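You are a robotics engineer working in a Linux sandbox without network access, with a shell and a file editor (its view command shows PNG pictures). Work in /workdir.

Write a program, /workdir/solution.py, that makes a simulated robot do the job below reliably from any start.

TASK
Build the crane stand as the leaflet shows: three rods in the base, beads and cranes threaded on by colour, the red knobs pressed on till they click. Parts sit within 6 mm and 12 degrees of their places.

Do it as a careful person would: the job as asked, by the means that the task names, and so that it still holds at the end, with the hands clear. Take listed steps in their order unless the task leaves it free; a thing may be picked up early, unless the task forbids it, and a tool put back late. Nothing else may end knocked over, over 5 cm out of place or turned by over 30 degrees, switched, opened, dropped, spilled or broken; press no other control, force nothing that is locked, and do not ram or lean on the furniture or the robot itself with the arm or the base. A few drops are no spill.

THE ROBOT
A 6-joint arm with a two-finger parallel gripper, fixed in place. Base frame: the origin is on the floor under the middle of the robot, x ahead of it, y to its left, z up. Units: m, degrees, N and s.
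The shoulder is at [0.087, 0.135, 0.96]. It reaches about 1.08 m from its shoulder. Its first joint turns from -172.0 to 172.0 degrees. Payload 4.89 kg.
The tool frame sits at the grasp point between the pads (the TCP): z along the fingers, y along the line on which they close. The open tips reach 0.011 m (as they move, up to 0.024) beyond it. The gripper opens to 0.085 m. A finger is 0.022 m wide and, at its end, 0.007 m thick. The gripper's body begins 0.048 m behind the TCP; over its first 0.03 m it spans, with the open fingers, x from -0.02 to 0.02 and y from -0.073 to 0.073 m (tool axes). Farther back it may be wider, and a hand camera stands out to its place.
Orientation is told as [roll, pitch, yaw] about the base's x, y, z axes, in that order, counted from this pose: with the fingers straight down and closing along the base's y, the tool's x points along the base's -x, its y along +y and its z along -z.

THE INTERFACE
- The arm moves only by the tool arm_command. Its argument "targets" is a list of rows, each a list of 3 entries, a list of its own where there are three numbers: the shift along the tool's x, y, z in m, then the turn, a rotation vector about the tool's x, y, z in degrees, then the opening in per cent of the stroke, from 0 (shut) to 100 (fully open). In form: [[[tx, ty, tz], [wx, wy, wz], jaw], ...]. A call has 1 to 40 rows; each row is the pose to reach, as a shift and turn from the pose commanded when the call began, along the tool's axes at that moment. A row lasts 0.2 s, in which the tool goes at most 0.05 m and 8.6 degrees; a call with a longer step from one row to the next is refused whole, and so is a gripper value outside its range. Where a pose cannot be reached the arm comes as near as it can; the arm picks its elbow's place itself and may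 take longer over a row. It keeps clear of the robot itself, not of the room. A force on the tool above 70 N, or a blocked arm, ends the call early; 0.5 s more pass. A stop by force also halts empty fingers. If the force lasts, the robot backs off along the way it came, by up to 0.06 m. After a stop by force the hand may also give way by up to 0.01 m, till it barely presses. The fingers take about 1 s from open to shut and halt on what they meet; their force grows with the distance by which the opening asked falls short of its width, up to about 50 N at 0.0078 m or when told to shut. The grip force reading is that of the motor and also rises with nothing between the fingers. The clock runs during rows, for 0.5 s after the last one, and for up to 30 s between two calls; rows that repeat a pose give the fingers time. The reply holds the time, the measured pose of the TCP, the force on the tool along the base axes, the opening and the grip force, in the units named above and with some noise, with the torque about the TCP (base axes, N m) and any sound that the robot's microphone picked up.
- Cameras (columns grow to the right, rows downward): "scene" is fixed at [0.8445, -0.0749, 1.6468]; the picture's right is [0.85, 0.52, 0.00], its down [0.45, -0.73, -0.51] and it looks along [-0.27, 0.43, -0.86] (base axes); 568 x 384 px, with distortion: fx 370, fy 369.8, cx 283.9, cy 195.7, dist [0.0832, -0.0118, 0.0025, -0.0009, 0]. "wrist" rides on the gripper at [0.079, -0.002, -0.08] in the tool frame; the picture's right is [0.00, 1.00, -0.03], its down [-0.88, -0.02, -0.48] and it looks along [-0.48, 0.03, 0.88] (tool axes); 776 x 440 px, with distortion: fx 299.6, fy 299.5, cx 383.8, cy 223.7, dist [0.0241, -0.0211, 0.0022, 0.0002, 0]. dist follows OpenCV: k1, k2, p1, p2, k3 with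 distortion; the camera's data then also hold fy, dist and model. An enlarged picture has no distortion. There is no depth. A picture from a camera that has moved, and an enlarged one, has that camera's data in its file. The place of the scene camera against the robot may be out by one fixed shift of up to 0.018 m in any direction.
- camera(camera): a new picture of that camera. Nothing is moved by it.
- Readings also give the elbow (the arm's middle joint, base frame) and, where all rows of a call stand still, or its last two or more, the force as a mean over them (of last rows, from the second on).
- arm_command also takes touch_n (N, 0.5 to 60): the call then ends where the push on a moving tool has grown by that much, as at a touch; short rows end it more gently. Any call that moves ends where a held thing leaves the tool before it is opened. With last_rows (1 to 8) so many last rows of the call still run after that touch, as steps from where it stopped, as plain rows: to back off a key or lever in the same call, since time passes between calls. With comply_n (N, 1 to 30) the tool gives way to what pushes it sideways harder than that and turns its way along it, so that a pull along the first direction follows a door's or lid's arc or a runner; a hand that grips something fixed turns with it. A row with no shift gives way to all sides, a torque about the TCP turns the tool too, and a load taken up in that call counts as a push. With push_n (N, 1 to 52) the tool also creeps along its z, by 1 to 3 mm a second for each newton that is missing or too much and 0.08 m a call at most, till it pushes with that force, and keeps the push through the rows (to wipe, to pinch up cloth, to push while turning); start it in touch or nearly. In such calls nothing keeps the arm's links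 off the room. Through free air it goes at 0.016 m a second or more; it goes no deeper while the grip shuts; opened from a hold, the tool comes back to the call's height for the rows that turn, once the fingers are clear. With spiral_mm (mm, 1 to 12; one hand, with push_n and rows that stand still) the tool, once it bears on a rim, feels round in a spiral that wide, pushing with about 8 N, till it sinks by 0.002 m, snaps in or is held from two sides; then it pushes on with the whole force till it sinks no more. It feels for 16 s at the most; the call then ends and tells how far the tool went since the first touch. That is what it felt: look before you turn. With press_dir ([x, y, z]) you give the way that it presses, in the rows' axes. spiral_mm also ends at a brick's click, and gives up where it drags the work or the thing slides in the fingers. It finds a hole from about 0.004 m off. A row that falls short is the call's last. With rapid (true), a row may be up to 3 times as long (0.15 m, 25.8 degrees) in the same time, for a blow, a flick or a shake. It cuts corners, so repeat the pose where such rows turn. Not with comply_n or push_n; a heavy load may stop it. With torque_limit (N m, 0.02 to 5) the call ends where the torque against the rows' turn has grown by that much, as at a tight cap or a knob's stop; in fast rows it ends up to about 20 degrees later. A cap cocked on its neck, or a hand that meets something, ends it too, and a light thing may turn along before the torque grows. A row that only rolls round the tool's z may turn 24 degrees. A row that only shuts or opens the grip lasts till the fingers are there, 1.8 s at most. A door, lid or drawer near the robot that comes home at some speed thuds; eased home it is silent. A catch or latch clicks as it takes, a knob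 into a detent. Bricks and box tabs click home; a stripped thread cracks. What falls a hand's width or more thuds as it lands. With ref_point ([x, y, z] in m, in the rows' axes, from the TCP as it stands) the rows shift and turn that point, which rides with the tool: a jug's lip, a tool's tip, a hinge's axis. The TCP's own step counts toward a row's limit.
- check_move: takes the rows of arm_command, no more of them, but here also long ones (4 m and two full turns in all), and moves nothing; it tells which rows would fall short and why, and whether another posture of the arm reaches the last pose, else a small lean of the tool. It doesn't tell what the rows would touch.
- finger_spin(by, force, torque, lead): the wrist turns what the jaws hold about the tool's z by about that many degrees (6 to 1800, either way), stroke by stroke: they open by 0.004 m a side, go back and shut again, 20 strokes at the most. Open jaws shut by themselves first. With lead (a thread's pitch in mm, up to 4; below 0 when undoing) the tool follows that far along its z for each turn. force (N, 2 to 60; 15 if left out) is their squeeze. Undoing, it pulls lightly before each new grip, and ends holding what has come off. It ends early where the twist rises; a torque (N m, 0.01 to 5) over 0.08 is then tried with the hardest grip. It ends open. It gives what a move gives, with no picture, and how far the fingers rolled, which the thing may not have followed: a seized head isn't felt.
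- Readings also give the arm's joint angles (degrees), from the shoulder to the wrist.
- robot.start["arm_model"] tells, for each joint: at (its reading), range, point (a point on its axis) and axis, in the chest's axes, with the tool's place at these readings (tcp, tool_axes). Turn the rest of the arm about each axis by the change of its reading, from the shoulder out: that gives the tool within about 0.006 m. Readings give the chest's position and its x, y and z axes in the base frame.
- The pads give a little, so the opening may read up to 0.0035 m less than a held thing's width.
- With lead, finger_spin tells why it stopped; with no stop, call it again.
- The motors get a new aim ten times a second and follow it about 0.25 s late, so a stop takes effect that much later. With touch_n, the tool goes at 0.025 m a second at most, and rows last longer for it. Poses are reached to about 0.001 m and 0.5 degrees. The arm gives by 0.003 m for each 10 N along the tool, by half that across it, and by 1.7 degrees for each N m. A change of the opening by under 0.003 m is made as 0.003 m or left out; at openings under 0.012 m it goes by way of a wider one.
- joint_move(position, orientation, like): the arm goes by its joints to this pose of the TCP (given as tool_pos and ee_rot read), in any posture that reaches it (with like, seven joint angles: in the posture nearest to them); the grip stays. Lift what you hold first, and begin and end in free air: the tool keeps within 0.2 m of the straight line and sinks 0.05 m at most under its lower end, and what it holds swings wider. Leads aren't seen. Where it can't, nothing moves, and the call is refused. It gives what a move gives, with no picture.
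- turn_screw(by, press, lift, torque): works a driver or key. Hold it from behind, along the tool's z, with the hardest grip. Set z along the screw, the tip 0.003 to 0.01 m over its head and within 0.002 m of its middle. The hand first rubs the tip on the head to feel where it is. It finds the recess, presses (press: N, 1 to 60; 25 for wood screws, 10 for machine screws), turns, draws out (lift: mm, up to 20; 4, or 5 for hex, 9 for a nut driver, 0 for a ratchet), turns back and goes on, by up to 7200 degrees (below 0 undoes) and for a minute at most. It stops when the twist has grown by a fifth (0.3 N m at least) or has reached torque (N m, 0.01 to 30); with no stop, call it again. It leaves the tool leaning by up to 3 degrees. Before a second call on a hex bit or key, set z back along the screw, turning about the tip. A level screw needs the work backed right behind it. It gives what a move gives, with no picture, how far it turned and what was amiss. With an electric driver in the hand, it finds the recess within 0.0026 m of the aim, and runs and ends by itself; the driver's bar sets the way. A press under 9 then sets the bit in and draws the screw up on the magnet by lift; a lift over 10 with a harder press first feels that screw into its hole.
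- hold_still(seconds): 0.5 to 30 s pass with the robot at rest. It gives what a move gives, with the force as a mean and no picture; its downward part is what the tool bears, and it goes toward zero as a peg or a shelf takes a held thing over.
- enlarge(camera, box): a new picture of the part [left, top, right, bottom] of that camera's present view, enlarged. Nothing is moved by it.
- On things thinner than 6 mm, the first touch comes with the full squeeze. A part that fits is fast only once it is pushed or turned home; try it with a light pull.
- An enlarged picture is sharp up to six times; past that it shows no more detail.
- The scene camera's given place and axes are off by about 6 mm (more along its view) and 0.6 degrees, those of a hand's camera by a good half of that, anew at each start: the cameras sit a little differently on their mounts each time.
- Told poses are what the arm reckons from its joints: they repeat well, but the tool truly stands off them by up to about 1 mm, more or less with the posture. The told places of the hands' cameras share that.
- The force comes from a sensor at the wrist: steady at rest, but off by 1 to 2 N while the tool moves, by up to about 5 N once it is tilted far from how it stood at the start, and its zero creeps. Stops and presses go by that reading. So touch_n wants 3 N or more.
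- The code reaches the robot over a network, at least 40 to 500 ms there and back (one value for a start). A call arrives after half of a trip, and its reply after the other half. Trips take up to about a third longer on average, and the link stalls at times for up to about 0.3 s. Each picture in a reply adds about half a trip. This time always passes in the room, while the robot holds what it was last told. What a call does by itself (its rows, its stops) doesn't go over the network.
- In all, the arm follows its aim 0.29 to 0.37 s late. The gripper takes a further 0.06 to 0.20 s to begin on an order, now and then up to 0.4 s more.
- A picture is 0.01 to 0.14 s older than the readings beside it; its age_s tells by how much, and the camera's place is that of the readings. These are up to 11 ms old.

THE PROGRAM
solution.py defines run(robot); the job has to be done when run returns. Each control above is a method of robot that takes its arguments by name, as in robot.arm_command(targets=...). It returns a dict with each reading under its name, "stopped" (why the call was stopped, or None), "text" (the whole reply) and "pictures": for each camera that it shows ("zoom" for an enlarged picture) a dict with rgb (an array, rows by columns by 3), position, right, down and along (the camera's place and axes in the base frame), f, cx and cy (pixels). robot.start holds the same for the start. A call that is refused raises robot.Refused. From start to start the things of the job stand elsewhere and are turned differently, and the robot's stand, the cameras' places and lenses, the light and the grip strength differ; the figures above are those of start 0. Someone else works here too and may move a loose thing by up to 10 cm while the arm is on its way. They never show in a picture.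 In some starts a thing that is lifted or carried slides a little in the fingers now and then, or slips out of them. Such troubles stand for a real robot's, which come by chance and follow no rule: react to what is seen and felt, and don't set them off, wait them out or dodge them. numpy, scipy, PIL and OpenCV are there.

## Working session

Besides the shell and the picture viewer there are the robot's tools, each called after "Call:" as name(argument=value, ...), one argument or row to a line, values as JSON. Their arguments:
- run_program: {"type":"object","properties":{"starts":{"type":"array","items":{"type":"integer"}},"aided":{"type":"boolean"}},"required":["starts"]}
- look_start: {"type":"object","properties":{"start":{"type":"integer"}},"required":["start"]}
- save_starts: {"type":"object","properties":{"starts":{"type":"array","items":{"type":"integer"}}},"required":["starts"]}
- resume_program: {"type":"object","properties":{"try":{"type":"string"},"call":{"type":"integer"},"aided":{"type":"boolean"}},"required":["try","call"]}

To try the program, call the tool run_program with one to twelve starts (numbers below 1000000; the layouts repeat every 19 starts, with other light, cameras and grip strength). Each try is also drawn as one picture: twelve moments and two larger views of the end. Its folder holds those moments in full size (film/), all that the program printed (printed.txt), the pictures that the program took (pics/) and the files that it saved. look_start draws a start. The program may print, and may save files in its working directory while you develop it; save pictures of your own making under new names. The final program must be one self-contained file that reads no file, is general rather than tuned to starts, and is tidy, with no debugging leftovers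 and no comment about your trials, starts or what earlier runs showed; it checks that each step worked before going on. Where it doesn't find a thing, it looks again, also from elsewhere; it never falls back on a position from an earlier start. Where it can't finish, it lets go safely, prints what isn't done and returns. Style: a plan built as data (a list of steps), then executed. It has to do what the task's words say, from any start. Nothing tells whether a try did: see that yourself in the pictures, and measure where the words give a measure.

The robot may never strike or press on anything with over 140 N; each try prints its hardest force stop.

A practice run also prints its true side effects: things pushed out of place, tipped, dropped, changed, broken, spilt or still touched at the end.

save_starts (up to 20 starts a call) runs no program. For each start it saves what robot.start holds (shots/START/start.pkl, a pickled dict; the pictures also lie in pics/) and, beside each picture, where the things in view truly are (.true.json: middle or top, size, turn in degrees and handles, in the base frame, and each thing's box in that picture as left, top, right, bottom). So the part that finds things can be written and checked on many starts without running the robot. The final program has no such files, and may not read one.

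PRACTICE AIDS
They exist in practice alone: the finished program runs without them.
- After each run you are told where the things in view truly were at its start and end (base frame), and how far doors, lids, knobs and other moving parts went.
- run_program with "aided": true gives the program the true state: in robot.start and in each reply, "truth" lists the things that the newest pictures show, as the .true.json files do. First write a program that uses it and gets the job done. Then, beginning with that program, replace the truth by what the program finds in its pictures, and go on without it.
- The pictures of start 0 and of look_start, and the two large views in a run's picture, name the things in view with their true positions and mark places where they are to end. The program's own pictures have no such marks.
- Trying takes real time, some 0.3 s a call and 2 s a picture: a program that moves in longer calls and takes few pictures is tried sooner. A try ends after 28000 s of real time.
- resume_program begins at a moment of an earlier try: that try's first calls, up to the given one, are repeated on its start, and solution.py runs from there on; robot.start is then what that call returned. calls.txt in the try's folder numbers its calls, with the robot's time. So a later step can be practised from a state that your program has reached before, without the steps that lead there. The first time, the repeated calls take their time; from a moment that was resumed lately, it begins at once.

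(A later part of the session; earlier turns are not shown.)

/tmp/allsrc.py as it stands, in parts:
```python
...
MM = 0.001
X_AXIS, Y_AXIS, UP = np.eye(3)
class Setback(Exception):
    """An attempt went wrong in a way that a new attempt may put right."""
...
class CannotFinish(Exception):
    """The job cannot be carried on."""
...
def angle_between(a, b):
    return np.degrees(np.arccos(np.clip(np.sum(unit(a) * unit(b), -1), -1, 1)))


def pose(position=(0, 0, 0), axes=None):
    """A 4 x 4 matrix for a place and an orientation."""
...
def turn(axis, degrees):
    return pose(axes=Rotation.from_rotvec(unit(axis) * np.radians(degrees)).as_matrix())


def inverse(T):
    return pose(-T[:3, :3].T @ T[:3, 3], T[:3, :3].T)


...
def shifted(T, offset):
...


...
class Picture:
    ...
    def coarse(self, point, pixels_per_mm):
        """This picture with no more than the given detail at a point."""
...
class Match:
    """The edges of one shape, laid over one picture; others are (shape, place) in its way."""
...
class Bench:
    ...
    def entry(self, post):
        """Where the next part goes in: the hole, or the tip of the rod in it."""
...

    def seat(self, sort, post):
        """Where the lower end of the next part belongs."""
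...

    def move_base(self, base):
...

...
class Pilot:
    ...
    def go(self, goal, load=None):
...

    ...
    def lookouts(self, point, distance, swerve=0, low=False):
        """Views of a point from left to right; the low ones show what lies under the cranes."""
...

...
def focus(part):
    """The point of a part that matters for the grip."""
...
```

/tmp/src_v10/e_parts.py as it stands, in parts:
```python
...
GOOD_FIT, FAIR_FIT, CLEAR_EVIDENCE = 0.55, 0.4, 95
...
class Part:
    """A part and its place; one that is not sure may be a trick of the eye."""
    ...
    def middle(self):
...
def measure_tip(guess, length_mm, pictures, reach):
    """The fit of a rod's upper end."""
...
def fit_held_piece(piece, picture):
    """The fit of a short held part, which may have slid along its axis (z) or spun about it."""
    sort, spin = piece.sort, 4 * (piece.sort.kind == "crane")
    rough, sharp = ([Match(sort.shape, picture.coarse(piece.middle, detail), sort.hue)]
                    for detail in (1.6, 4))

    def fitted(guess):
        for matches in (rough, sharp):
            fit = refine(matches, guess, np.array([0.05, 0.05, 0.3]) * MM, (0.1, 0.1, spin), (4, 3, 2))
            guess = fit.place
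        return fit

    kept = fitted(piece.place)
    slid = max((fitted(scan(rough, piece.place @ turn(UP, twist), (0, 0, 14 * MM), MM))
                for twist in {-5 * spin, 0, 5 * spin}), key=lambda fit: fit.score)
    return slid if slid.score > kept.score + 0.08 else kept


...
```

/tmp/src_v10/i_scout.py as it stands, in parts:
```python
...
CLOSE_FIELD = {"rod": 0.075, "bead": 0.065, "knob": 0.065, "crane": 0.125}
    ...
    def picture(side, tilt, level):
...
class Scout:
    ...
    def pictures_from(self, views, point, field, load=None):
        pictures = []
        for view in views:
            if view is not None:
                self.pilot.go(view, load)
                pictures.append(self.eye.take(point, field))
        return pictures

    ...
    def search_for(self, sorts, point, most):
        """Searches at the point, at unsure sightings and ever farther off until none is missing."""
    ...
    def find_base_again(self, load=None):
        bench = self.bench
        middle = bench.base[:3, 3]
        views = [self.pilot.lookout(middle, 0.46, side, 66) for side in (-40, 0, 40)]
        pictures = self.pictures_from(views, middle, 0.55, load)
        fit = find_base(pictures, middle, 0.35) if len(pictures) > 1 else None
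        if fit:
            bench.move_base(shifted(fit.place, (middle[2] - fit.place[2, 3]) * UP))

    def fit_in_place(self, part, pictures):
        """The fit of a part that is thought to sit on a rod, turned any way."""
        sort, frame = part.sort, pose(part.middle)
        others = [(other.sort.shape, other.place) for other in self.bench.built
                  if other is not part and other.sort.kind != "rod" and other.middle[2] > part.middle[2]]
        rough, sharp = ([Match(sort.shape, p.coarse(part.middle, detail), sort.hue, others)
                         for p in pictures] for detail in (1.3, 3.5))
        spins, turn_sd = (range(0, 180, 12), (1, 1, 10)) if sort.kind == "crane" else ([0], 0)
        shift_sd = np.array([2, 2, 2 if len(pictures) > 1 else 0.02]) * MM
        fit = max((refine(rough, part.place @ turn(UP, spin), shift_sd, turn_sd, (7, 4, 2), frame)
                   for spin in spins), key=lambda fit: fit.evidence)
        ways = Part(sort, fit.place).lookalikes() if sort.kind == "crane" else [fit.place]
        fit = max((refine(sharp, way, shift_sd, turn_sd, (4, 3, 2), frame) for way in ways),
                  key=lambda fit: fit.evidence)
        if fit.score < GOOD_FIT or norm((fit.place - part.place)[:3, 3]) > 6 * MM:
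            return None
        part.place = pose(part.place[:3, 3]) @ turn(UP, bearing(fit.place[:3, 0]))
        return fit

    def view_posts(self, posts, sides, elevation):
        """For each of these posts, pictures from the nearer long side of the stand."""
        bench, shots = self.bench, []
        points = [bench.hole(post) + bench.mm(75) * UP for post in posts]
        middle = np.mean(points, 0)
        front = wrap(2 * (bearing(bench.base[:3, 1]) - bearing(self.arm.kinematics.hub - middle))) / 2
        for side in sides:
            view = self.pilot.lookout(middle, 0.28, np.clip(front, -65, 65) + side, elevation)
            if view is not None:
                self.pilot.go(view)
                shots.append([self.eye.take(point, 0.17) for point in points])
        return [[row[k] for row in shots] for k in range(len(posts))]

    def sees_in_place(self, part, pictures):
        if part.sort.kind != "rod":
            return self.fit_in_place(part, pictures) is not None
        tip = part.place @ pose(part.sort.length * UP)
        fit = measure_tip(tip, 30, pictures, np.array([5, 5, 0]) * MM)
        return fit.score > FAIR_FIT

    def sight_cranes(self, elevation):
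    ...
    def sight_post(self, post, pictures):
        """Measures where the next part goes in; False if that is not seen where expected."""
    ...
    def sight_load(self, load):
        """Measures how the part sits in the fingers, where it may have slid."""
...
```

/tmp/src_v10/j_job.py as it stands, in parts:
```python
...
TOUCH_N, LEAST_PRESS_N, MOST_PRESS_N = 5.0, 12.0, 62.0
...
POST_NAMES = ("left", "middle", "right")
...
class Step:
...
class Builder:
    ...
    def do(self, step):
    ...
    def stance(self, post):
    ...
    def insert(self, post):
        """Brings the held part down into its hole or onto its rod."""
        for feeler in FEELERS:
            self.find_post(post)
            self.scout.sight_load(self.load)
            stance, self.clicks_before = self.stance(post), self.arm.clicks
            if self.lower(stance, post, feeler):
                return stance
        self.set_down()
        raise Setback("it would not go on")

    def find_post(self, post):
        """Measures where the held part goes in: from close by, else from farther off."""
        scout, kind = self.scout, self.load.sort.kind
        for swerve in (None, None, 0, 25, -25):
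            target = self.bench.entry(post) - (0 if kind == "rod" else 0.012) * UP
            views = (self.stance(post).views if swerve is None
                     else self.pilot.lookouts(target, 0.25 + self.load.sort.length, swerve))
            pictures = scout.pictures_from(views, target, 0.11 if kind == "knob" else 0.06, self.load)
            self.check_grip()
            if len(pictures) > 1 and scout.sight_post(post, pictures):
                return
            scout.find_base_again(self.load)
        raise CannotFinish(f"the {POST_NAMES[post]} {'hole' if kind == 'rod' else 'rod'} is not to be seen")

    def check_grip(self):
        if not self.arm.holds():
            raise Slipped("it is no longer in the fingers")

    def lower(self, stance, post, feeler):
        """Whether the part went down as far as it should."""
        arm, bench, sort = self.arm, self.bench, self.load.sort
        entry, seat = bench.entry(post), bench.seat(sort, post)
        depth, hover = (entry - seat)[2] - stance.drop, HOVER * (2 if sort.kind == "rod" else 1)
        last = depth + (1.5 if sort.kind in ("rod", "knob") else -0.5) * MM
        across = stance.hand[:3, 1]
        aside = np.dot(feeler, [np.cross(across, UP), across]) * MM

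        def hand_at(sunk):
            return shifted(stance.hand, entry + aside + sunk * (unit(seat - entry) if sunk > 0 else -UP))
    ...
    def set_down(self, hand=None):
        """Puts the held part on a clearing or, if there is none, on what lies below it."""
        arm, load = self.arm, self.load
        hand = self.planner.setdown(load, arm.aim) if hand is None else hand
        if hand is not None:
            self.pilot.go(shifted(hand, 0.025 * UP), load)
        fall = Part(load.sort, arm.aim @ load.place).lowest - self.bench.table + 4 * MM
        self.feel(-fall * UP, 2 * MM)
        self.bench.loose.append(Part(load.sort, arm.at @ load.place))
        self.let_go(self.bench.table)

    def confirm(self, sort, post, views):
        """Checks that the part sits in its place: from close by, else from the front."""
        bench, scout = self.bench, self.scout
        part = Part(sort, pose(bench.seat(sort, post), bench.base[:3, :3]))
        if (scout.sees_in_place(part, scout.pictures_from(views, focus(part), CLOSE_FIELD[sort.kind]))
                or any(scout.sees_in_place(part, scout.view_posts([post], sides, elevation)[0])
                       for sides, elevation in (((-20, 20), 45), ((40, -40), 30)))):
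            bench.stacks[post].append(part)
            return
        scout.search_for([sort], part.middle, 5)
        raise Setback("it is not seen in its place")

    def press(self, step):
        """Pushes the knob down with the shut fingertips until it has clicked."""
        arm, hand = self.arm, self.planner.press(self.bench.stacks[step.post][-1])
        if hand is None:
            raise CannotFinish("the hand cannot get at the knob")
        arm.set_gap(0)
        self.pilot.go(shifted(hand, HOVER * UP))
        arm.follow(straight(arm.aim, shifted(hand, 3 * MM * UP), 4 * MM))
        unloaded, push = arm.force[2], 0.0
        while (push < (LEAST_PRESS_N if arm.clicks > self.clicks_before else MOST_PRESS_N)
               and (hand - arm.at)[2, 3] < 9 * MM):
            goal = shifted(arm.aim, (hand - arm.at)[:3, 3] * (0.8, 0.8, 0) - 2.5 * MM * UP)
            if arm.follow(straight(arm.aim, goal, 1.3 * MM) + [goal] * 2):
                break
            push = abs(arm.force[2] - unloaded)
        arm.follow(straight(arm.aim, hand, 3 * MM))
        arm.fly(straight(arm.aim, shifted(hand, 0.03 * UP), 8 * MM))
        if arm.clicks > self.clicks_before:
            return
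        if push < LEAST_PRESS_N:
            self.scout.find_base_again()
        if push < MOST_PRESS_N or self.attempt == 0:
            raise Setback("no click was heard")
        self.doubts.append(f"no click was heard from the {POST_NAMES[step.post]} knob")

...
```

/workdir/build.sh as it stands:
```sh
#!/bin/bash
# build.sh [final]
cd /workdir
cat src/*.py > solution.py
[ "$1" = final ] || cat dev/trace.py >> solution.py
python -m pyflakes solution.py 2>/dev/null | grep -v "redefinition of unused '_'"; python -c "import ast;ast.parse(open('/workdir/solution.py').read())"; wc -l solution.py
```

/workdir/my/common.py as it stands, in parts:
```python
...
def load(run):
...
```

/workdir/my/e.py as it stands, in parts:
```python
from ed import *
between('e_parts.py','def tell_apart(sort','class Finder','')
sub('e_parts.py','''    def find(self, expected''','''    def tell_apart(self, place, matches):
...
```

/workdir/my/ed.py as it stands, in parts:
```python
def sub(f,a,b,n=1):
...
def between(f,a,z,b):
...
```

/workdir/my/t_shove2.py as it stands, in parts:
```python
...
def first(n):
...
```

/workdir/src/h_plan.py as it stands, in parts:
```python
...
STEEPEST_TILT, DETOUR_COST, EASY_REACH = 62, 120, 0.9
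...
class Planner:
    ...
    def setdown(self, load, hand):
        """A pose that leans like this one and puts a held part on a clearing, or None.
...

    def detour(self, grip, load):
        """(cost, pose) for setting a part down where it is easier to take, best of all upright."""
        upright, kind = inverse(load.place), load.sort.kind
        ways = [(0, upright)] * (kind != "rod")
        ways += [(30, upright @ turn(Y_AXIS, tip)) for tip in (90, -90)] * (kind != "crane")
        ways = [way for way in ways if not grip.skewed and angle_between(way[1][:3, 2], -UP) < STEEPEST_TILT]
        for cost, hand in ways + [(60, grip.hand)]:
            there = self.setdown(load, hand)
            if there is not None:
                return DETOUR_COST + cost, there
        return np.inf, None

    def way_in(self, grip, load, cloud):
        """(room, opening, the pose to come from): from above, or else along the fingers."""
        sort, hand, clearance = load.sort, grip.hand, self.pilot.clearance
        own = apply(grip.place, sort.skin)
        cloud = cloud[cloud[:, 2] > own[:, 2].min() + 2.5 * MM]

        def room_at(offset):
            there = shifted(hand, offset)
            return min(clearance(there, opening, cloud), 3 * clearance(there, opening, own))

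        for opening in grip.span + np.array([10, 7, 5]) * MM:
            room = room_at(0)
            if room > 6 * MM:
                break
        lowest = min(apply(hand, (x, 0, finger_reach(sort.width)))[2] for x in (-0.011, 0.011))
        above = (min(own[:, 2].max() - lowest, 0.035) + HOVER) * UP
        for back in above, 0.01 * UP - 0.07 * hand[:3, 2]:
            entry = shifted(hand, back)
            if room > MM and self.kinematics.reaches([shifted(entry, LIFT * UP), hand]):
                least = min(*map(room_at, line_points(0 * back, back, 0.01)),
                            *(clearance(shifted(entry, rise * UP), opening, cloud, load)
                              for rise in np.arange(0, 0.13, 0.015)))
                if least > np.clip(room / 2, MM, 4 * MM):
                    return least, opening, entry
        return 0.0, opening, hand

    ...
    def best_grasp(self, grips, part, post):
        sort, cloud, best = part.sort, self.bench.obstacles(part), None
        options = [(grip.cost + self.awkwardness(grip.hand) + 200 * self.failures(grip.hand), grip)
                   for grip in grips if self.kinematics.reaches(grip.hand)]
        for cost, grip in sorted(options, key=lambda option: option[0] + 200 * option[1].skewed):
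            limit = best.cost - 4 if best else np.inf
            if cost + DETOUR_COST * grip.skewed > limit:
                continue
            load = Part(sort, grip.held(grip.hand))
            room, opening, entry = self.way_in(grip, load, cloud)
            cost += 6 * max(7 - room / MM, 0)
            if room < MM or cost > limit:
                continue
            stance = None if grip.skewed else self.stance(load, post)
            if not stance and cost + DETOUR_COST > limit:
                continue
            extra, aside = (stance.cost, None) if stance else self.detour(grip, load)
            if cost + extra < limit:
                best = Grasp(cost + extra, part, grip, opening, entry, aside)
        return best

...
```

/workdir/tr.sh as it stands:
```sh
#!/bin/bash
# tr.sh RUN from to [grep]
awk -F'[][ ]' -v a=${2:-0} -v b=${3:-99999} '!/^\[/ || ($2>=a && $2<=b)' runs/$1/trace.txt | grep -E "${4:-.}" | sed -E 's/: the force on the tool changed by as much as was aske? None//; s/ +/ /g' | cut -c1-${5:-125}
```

```bash
cd /workdir/my && export OMP_NUM_THREADS=1 && python - <<'E'
from ed import *
sub('i_scout.py','''    def fit_in_place(self, part, pictures):
        """The fit of a part that is thought to sit on a rod, turned any way."""
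        sort, frame = part.sort, pose(part.middle)
        others = [(other.sort.shape, other.place) for other in self.bench.built
                  if other is not part and other.sort.kind != "rod" and other.middle[2] > part.middle[2]]
        rough, sharp = ([Match(sort.shape, p.coarse(part.middle, detail), sort.hue, others)
                         for p in pictures] for detail in (1.3, 3.5))
''','''    def fit_in_place(self, part, pictures, load=None):
        """The fit of a part that is thought to sit on a rod, turned any way."""
        def in_front(picture):
            return [(other.sort.shape, other.place) for other in self.bench.built
                    if other is not part and other.sort.kind != "rod" and other.middle[2] > part.middle[2]
                    ] + ([(load.sort.shape, picture.hand @ load.place)] if load else [])

        sort, frame = part.sort, pose(part.middle)
        rough, sharp = ([Match(sort.shape, p.coarse(part.middle, detail), sort.hue, in_front(p))
                         for p in pictures] for detail in (1.3, 3.5))
''')
sub('i_scout.py','''    def view_posts(self, posts, sides, elevation):''','''    def view_posts(self, posts, sides, elevation, load=None):''')
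sub('i_scout.py','''                self.pilot.go(view)
''','''                self.pilot.go(view, load)
''')
sub('i_scout.py','''    def sees_in_place(self, part, pictures):
        if part.sort.kind != "rod":
            return self.fit_in_place(part, pictures) is not None
        tip = part.place @ pose(part.sort.length * UP)
        fit = measure_tip(tip, 30, pictures, np.array([5, 5, 0]) * MM)
        return fit.score > FAIR_FIT
''','''    def sees_in_place(self, part, pictures, load=None):
        if part.sort.kind != "rod":
            return self.fit_in_place(part, pictures, load) is not None
        tip = part.place @ pose(part.sort.length * UP)
        fit = measure_tip(tip, 30, pictures, np.array([5, 5, 0]) * MM)
        return fit.score > FAIR_FIT

    def finds_on_post(self, part, post, views, load=None):
        """Whether a part is seen in its place: from these poses, else from the front."""
        close = self.pictures_from(views, focus(part), CLOSE_FIELD[part.sort.kind], load)
        front = (self.view_posts([post], sides, elevation, load)[0]
                 for sides, elevation in (((-20, 20), 45), ((40, -40), 30)))
        return any(self.sees_in_place(part, pictures, load) for pictures in itertools.chain([close], front))
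''')
between('j_job.py','    def find_post(self, post):','    def check_grip','''    def find_post(self, post):
        """Measures where the held part goes in: from close by, else from farther off."""
        scout, kind = self.scout, self.load.sort.kind
        for swerve in (None, None, 0, 25, -25):
            target = self.bench.entry(post) - (0 if kind == "rod" else 0.012) * UP
            views = (self.stance(post).views if swerve is None
                     else self.pilot.lookouts(target, 0.25 + self.load.sort.length, swerve))
            pictures = scout.pictures_from(views, target, 0.11 if kind == "knob" else 0.06, self.load)
            self.check_grip()
            if len(pictures) > 1 and scout.sight_post(post, pictures):
                return
            scout.find_base_again(self.load)
            self.check_stack(post)
        raise CannotFinish(f"the {POST_NAMES[post]} {'hole' if kind == 'rod' else 'rod'} is not to be seen")

    def check_stack(self, post):
        """The part that went on last must still be there, or else it is put on again first."""
        stack = self.bench.stacks[post]
        if not stack or self.scout.finds_on_post(stack[-1], post, [self.arm.aim], self.load):
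            return
        if self.load:
            self.set_down()
        gone = stack.pop()
        self.scout.search_for([gone.sort], gone.middle, 5)
        self.do(Step("put", gone.sort.name, post))
        raise Setback(f"the {gone.sort.name} had come off")

''')
between('j_job.py','    def confirm(self','    def press(','''    def confirm(self, sort, post, views):
        """Checks that the part sits in its place."""
        bench, scout = self.bench, self.scout
        part = Part(sort, pose(bench.seat(sort, post), bench.base[:3, :3]))
        if not scout.finds_on_post(part, post, views):
            scout.search_for([sort], part.middle, 5)
            raise Setback("it is not seen in its place")
        bench.stacks[post].append(part)

''')
sub('j_job.py','''            self.find_post(post)
            self.scout.sight_load(self.load)
''','''            self.find_post(post)
            self.scout.sight_load(self.load)
            self.check_stack(post)
''')
sub('j_job.py','''            self.scout.find_base_again()
        if push < MOST''','''            self.scout.find_base_again()
            self.check_stack(step.post)
        if push < MOST''')
sub('e_parts.py','''                for twist in {-5 * spin, 0, 5 * spin}), key''','''                for twist in (range(-64, 65, 16) if spin else [0])), key''')
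E
grep -n "go(view, load)" -B6 -A3 ../src/i_scout.py | head -30
```

```text
49-        self.searched, self.lost = [], []
50-
51-    def pictures_from(self, views, point, field, load=None):
52-        pictures = []
53-        for view in views:
54-            if view is not None:
55:                self.pilot.go(view, load)
56-                pictures.append(self.eye.take(point, field))
57-        return pictures
58-
--
184-        points = [bench.hole(post) + bench.mm(75) * UP for post in posts]
185-        middle = np.mean(points, 0)
186-        front = wrap(2 * (bearing(bench.base[:3, 1]) - bearing(self.arm.kinematics.hub - middle))) / 2
187-        for side in sides:
188-            view = self.pilot.lookout(middle, 0.28, np.clip(front, -65, 65) + side, elevation)
189-            if view is not None:
190:                self.pilot.go(view, load)
191-                shots.append([self.eye.take(point, 0.17) for point in points])
192-        return [[row[k] for row in shots] for k in range(len(posts))]
193-
```

```bash
cd /workdir/my && export OMP_NUM_THREADS=1 && python - <<'E'
from ed import *
sub('i_scout.py','''            bench.move_base(shifted(fit.place, (middle[2] - fit.place[2, 3]) * UP))
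''','''            bench.move_base(shifted(fit.place, (middle[2] - fit.place[2, 3]) * UP))
        return fit is not None
''')
sub('j_job.py','''            scout.find_base_again(self.load)
            self.check_stack(post)
''','''            if scout.find_base_again(self.load):
                self.check_stack(post)
''')
sub('j_job.py','''        if push < LEAST_PRESS_N:
            self.scout.find_base_again()
            self.check_stack''','''        if push < LEAST_PRESS_N and self.scout.find_base_again():
            self.check_stack''')
E
grep -n "def find_base(" -A32 ../src/d_survey.py | tail -12; python mkresume.py 040_start2037 397 3
```

```text
64-    return max((fit for fit in fits if fit.score > 0.65 and abs(fit.scale - 1) < 0.12),
65-               key=lambda fit: fit.score, default=None)
66-
67-
68-def find_clearings(pictures, centre, things):
69-    """Spots on the table, among the things (points) but far from each, that look even."""
70-    step = 3 * MM
71-    grid = level_grid(centre, 0.65, step)
72-    values, seen = seen_from_above(pictures, [p.shade for p in pictures], grid)
73-    shade = (values * seen).sum(0) / np.maximum(seen.sum(0), 1e-3)
74-    uneven = np.sqrt(np.abs(cv2.blur(shade ** 2, (21, 21)) - cv2.blur(shade, (21, 21)) ** 2))
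75-    cells = np.clip((things - grid[0, 0])[:, :2] / step, 0, len(grid) - 1).astype(np.int32)
2616 solution.py
state of 397
```

Call:
resume_program(
  try="040_start2037",
  call=397,
)

```text
start 2037: the program ran to its end; ended at 1066 s after 131 calls; force stops 0; side effects: none; picture: runs/041_start2037/film.png
truly, at the start (base frame, m): slate crane base middle [0.24, 0.646, 0.764], turned 54.0 degrees; brass rod middle [0.524, 0.763, 0.83], turned -84.0 degrees; white paper bead middle [0.461, 0.56, 0.77], turned 24.0 degrees; small red crane middle [-0.086, 0.769, 0.782], turned 85.0 degrees; white paper bead middle [0.488, 0.674, 0.77], turned -41.0 degrees; small purple crane middle [0.03, 0.758, 0.782], turned 85.0 degrees; brass rod middle [0.578, 0.743, 0.83], turned -144.0 degrees; white paper bead middle [0.571, 0.596, 0.77], turned -154.0 degrees; small yellow crane middle [0.021, 0.659, 0.782], turned 85.0 degrees; white paper bead middle [0.544, 0.602, 0.77], turned 81.0 degrees; small blue crane middle [-0.096, 0.67, 0.782], turned 85.0 degrees; brass rod middle [0.63, 0.706, 0.83], turned -90.0 degrees; white paper bead middle [0.519, 0.536, 0.77], turned -148.0 degrees; small green crane middle [-0.192, 0.529, 0.775], turned 122.0 degrees; white paper bead middle [0.646, 0.59, 0.77], turned -26.0 degrees; small orange crane middle [0.011, 0.56, 0.782], turned 85.0 degrees
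truly, at the end (base frame, m): slate crane base middle [0.241, 0.647, 0.764], turned 54.0 degrees; white paper bead middle [0.173, 0.553, 0.79], turned 19.0 degrees; small red crane middle [0.174, 0.553, 0.827], turned 54.0 degrees; white paper bead middle [0.307, 0.741, 0.847], turned -38.0 degrees; small purple crane middle [0.174, 0.553, 0.883], turned 55.0 degrees; white paper bead middle [0.241, 0.647, 0.847], turned -138.0 degrees; small yellow crane middle [0.241, 0.647, 0.827], turned 55.0 degrees; white paper bead middle [0.174, 0.554, 0.847], turned 140.0 degrees; small blue crane middle [0.241, 0.646, 0.883], turned 52.0 degrees; white paper bead middle [0.24, 0.647, 0.79], turned -155.0 degrees; small green crane middle [0.308, 0.74, 0.827], turned 56.0 degrees; white paper bead middle [0.308, 0.741, 0.79], turned 8.0 degrees; small orange crane middle [0.308, 0.741, 0.883], turned 54.0 degrees; red end knob middle [0.174, 0.553, 0.903], turned 163.0 degrees; red end knob middle [0.308, 0.74, 0.903], turned -23.0 degrees; red end knob middle [0.241, 0.647, 0.903], turned -56.0 degrees
The steps are done
```

```bash
cd /workdir && ./tr.sh 041_start2037 0 999 "STEP|>>|inplace|set down|take" 110 | head -32; cd my; export OMP_NUM_THREADS=1; python mkresume.py 040_start2045 165 2
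```

```text
[1 1s] STEP put the knob (right)
[6 4s] take cost 0 tilt 0 skew 0 open 27.5 in [ 0. 0. 30.] q [ 34. 48. 76. 124. 90. 4.]
[9 4s] taken gap 17.20 width 17.47
[14 4s] inplace orange crane False 0.11/0.11 [-1.22 -1.08 -1.63] [ 0.02 0.06 -84.58]
[22 6s] inplace orange crane False 0.19/0.19 [ 3.06 1.72 -0. ] [ -0.17 -0.17 -132.45]
[26 6s] inplace orange crane False 0.13/0.13 [-0.5 -2.02 2.65] [ 0.02 0.7 -117.34]
[30 6s] inplace orange crane False 0.17/0.13 [ 0.36 0.34 -2.84] [ -0.49 0.26 -141.09]
[35 7s] set down knob [328.23 623.86 761.68] lean 44 height 1.1
[42 15s] STEP put the orange crane (right)
[48 28s] take cost 83 tilt 21 skew 0 open 16.0 in [ 0. 0. 42.] q [ 66. 55. 58. 97. 77. 125.]
[52 28s] taken gap 11.20 width 10.99
[61 30s] inplace bead True 0.74/0.74 [-1.18 1.53 0. ] [0. 0. 0.]
[67 30s] inplace orange crane True 0.75/0.75 [0.18 1.08 0. ] [0.2 0.48 0.1 ]
[67 30s] >> put the knob (right): the orange crane had come off
[75 31s] inplace purple crane True 0.74/0.73 [-0.29 0.42 2.66] [ 0.31 0.51 -0.25]
[75 31s] inplace red crane True 0.77/0.75 [0.11 0.43 1.56] [ 0.29 0.58 -0.07]
[75 32s] inplace blue crane True 0.72/0.72 [-0.57 0.23 2.21] [ 0.45 0.43 -0.01]
[75 32s] inplace yellow crane True 0.79/0.77 [0.12 0.64 1.49] [0.37 0.71 0.17]
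[75 33s] inplace orange crane True 0.74/0.73 [-0.17 0.44 1.04] [ 0.22 0.36 -0.07]
[75 33s] inplace green crane True 0.72/0.70 [0.02 0.15 1.25] [0.16 0.31 0.15]
[84 39s] take cost 31 tilt -32 skew 0 open 27.5 in [ 0. 0. 30.] q [ 44. 39. 111. 166. 62. -58.]
[88 39s] taken gap 17.20 width 17.47
[94 40s] inplace orange crane True 0.69/0.65 [-0.27 0.72 -0.19] [-0.27 0.18 0.26]
[97 40s] inplace orange crane True 0.73/0.73 [ 0.05 0.72 -0. ] [-0.15 0.04 -0.08]
[103 41s] inplace knob True 0.91/0.91 [ 0.93 0.33 -0. ] [0. 0. 0.]
[103 41s] STEP press the knob (right)
[113 41s] STEP straighten the cranes
[121 41s] inplace purple crane True 0.74/0.73 [-0.05 0.2 2.89] [0.25 0.53 0.06]
[121 42s] inplace red crane True 0.76/0.75 [0.36 0.25 1.81] [0.28 0.57 0.02]
[121 42s] inplace blue crane True 0.75/0.71 [-0.65 0.12 2.24] [0.41 0.44 0.06]
[121 43s] inplace yellow crane True 0.79/0.78 [0.05 0.54 1.48] [0.33 0.76 0.02]
[121 43s] inplace orange crane True 0.72/0.71 [-0.39 0.45 0.9 ] [ 0.28 0.56 -0.15]
2616 solution.py
state of 165
```

Call:
resume_program(
  try="040_start2045",
  call=165,
)

```text
start 2045: the program ran to its end; ended at 544 s after 61 calls; force stops 0; side effects: none; picture: runs/042_start2045/film.png
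truly, at the start (base frame, m): slate crane base middle [0.595, 0.428, 0.761], turned -85.0 degrees; brass rod middle [0.869, 0.307, 0.829], turned -115.0 degrees; white paper bead middle [0.678, 0.212, 0.768], turned 37.0 degrees; small red crane middle [0.466, 0.849, 0.771], turned -93.0 degrees; white paper bead middle [0.822, 0.264, 0.768], turned 157.0 degrees; small blue crane middle [0.324, 0.694, 0.779], turned 45.0 degrees; brass rod middle [0.895, 0.276, 0.829], turned 109.0 degrees; white paper bead middle [0.752, 0.178, 0.768], turned 155.0 degrees; small yellow crane middle [0.408, 0.609, 0.779], turned 45.0 degrees; white paper bead middle [0.784, 0.207, 0.768], turned -130.0 degrees; small orange crane middle [0.336, 0.537, 0.779], turned 45.0 degrees; brass rod middle [0.924, 0.216, 0.829], turned 178.0 degrees; white paper bead middle [0.786, 0.11, 0.768], turned 136.0 degrees; small purple crane middle [0.48, 0.681, 0.779], turned 45.0 degrees; white paper bead middle [0.711, 0.111, 0.768], turned -21.0 degrees; small green crane middle [0.165, 0.693, 0.773], turned -166.0 degrees
truly, at the end (base frame, m): slate crane base middle [0.595, 0.428, 0.761], turned -85.0 degrees; brass rod middle [0.585, 0.545, 0.829], turned -100.0 degrees; white paper bead middle [0.678, 0.212, 0.768], turned 37.0 degrees; small red crane middle [0.585, 0.546, 0.825], turned -79.0 degrees; white paper bead middle [0.606, 0.31, 0.788], turned -168.0 degrees; brass rod middle [0.595, 0.427, 0.829], turned 133.0 degrees; white paper bead middle [0.595, 0.428, 0.788], turned 168.0 degrees; small yellow crane middle [0.595, 0.428, 0.825], turned -84.0 degrees; white paper bead middle [0.784, 0.207, 0.768], turned -130.0 degrees; small orange crane middle [0.336, 0.537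, 0.779], turned 45.0 degrees; brass rod middle [0.605, 0.31, 0.829], turned -168.0 degrees; white paper bead middle [0.786, 0.11, 0.768], turned 136.0 degrees; small purple crane middle [0.48, 0.681, 0.779], turned 45.0 degrees; white paper bead middle [0.586, 0.545, 0.788], turned 11.0 degrees; red end knob middle [0.657, 0.153, 0.765], turned -2.0 degrees; red end knob middle [0.78, 0.076, 0.765], turned 111.0 degrees
The steps are done
```

```bash
cd /workdir && ./tr.sh 042_start2045 0 999 "STEP|>>|inplace|set down|take|load" 110 | head -32; cd my; export OMP_NUM_THREADS=1; python - <<'E'
from ed import *
between('h_plan.py','    def detour(self','    def way_in','''    def detour(self, load, hand, skewed=False):
        """(cost, pose) for setting a part down where it is easier to take, best of all upright."""
        upright, kind = inverse(load.place), load.sort.kind
        ways = [(0, upright)] * (kind != "rod")
        ways += [(30, upright @ turn(Y_AXIS, tip)) for tip in (90, -90)] * (kind != "crane")
        ways = [way for way in ways if not skewed and angle_between(way[1][:3, 2], -UP) < STEEPEST_TILT]
        for cost, leaning in ways + [(60, hand)]:
            there = self.setdown(load, leaning)
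            if there is not None:
                return DETOUR_COST + cost, there
        return np.inf, None

''')
sub('h_plan.py','self.detour(grip, load)','self.detour(load, grip.hand, grip.skewed)')
sub('j_job.py','hand = self.planner.setdown(load, arm.aim) if hand is None else hand','hand = self.planner.detour(load, arm.aim)[1] if hand is None else hand')
E
cd ..; ./build.sh; awk 'length>108' src/*.py
```

```text
[1 1s] STEP put the red crane (left)
[5 4s] take cost 258 tilt -49 skew 0 open 16.2 aside in [ 0. 0. 44.] q [ 61. 85. 22. 154. 109. 17.]
[9 4s] taken gap 11.50 width 11.17
[14 4s] set down red crane [415.65 380.83 763.38] lean 29 height -0.6
[14 4s] >> put the red crane (left): it had to be set down for a better grip
[21 15s] take cost 60 tilt -28 skew 0 open 16.2 in [23. 23. 72.] q [ 35. 35. 95. 103. 94. -117.]
[25 15s] taken gap 11.50 width 11.17
[31 15s] load kept red crane 0.77 [-0.32 -0.02 -0.3 ] [ 0.01 -0.06 0.08]
[33 15s] inplace bead True 0.80/0.80 [0.23 0.38 0. ] [0. 0. 0.]
[39 16s] inplace red crane True 0.76/0.76 [0.03 0.42 0. ] [0.66 0.07 6.5 ]
[39 16s] STEP put the yellow crane (middle)
[44 24s] take cost 41 tilt -1 skew 0 open 21.2 in [ 0. 0. 38.] q [ 49. 40. 88. 130. 90. 4.]
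[47 24s] taken gap 11.50 width 11.17
[53 25s] load kept yellow crane 0.82 [-0.17 0. -0.12] [-0.03 -0.04 -0.18]
[55 25s] inplace bead True 0.78/0.78 [-0.41 0.29 0. ] [0. 0. 0.]
[61 25s] inplace yellow crane True 0.72/0.72 [-0.5 -0.08 0. ] [-0.56 0.21 1.05]
[61 25s] >> The steps are done
2616 solution.py
```

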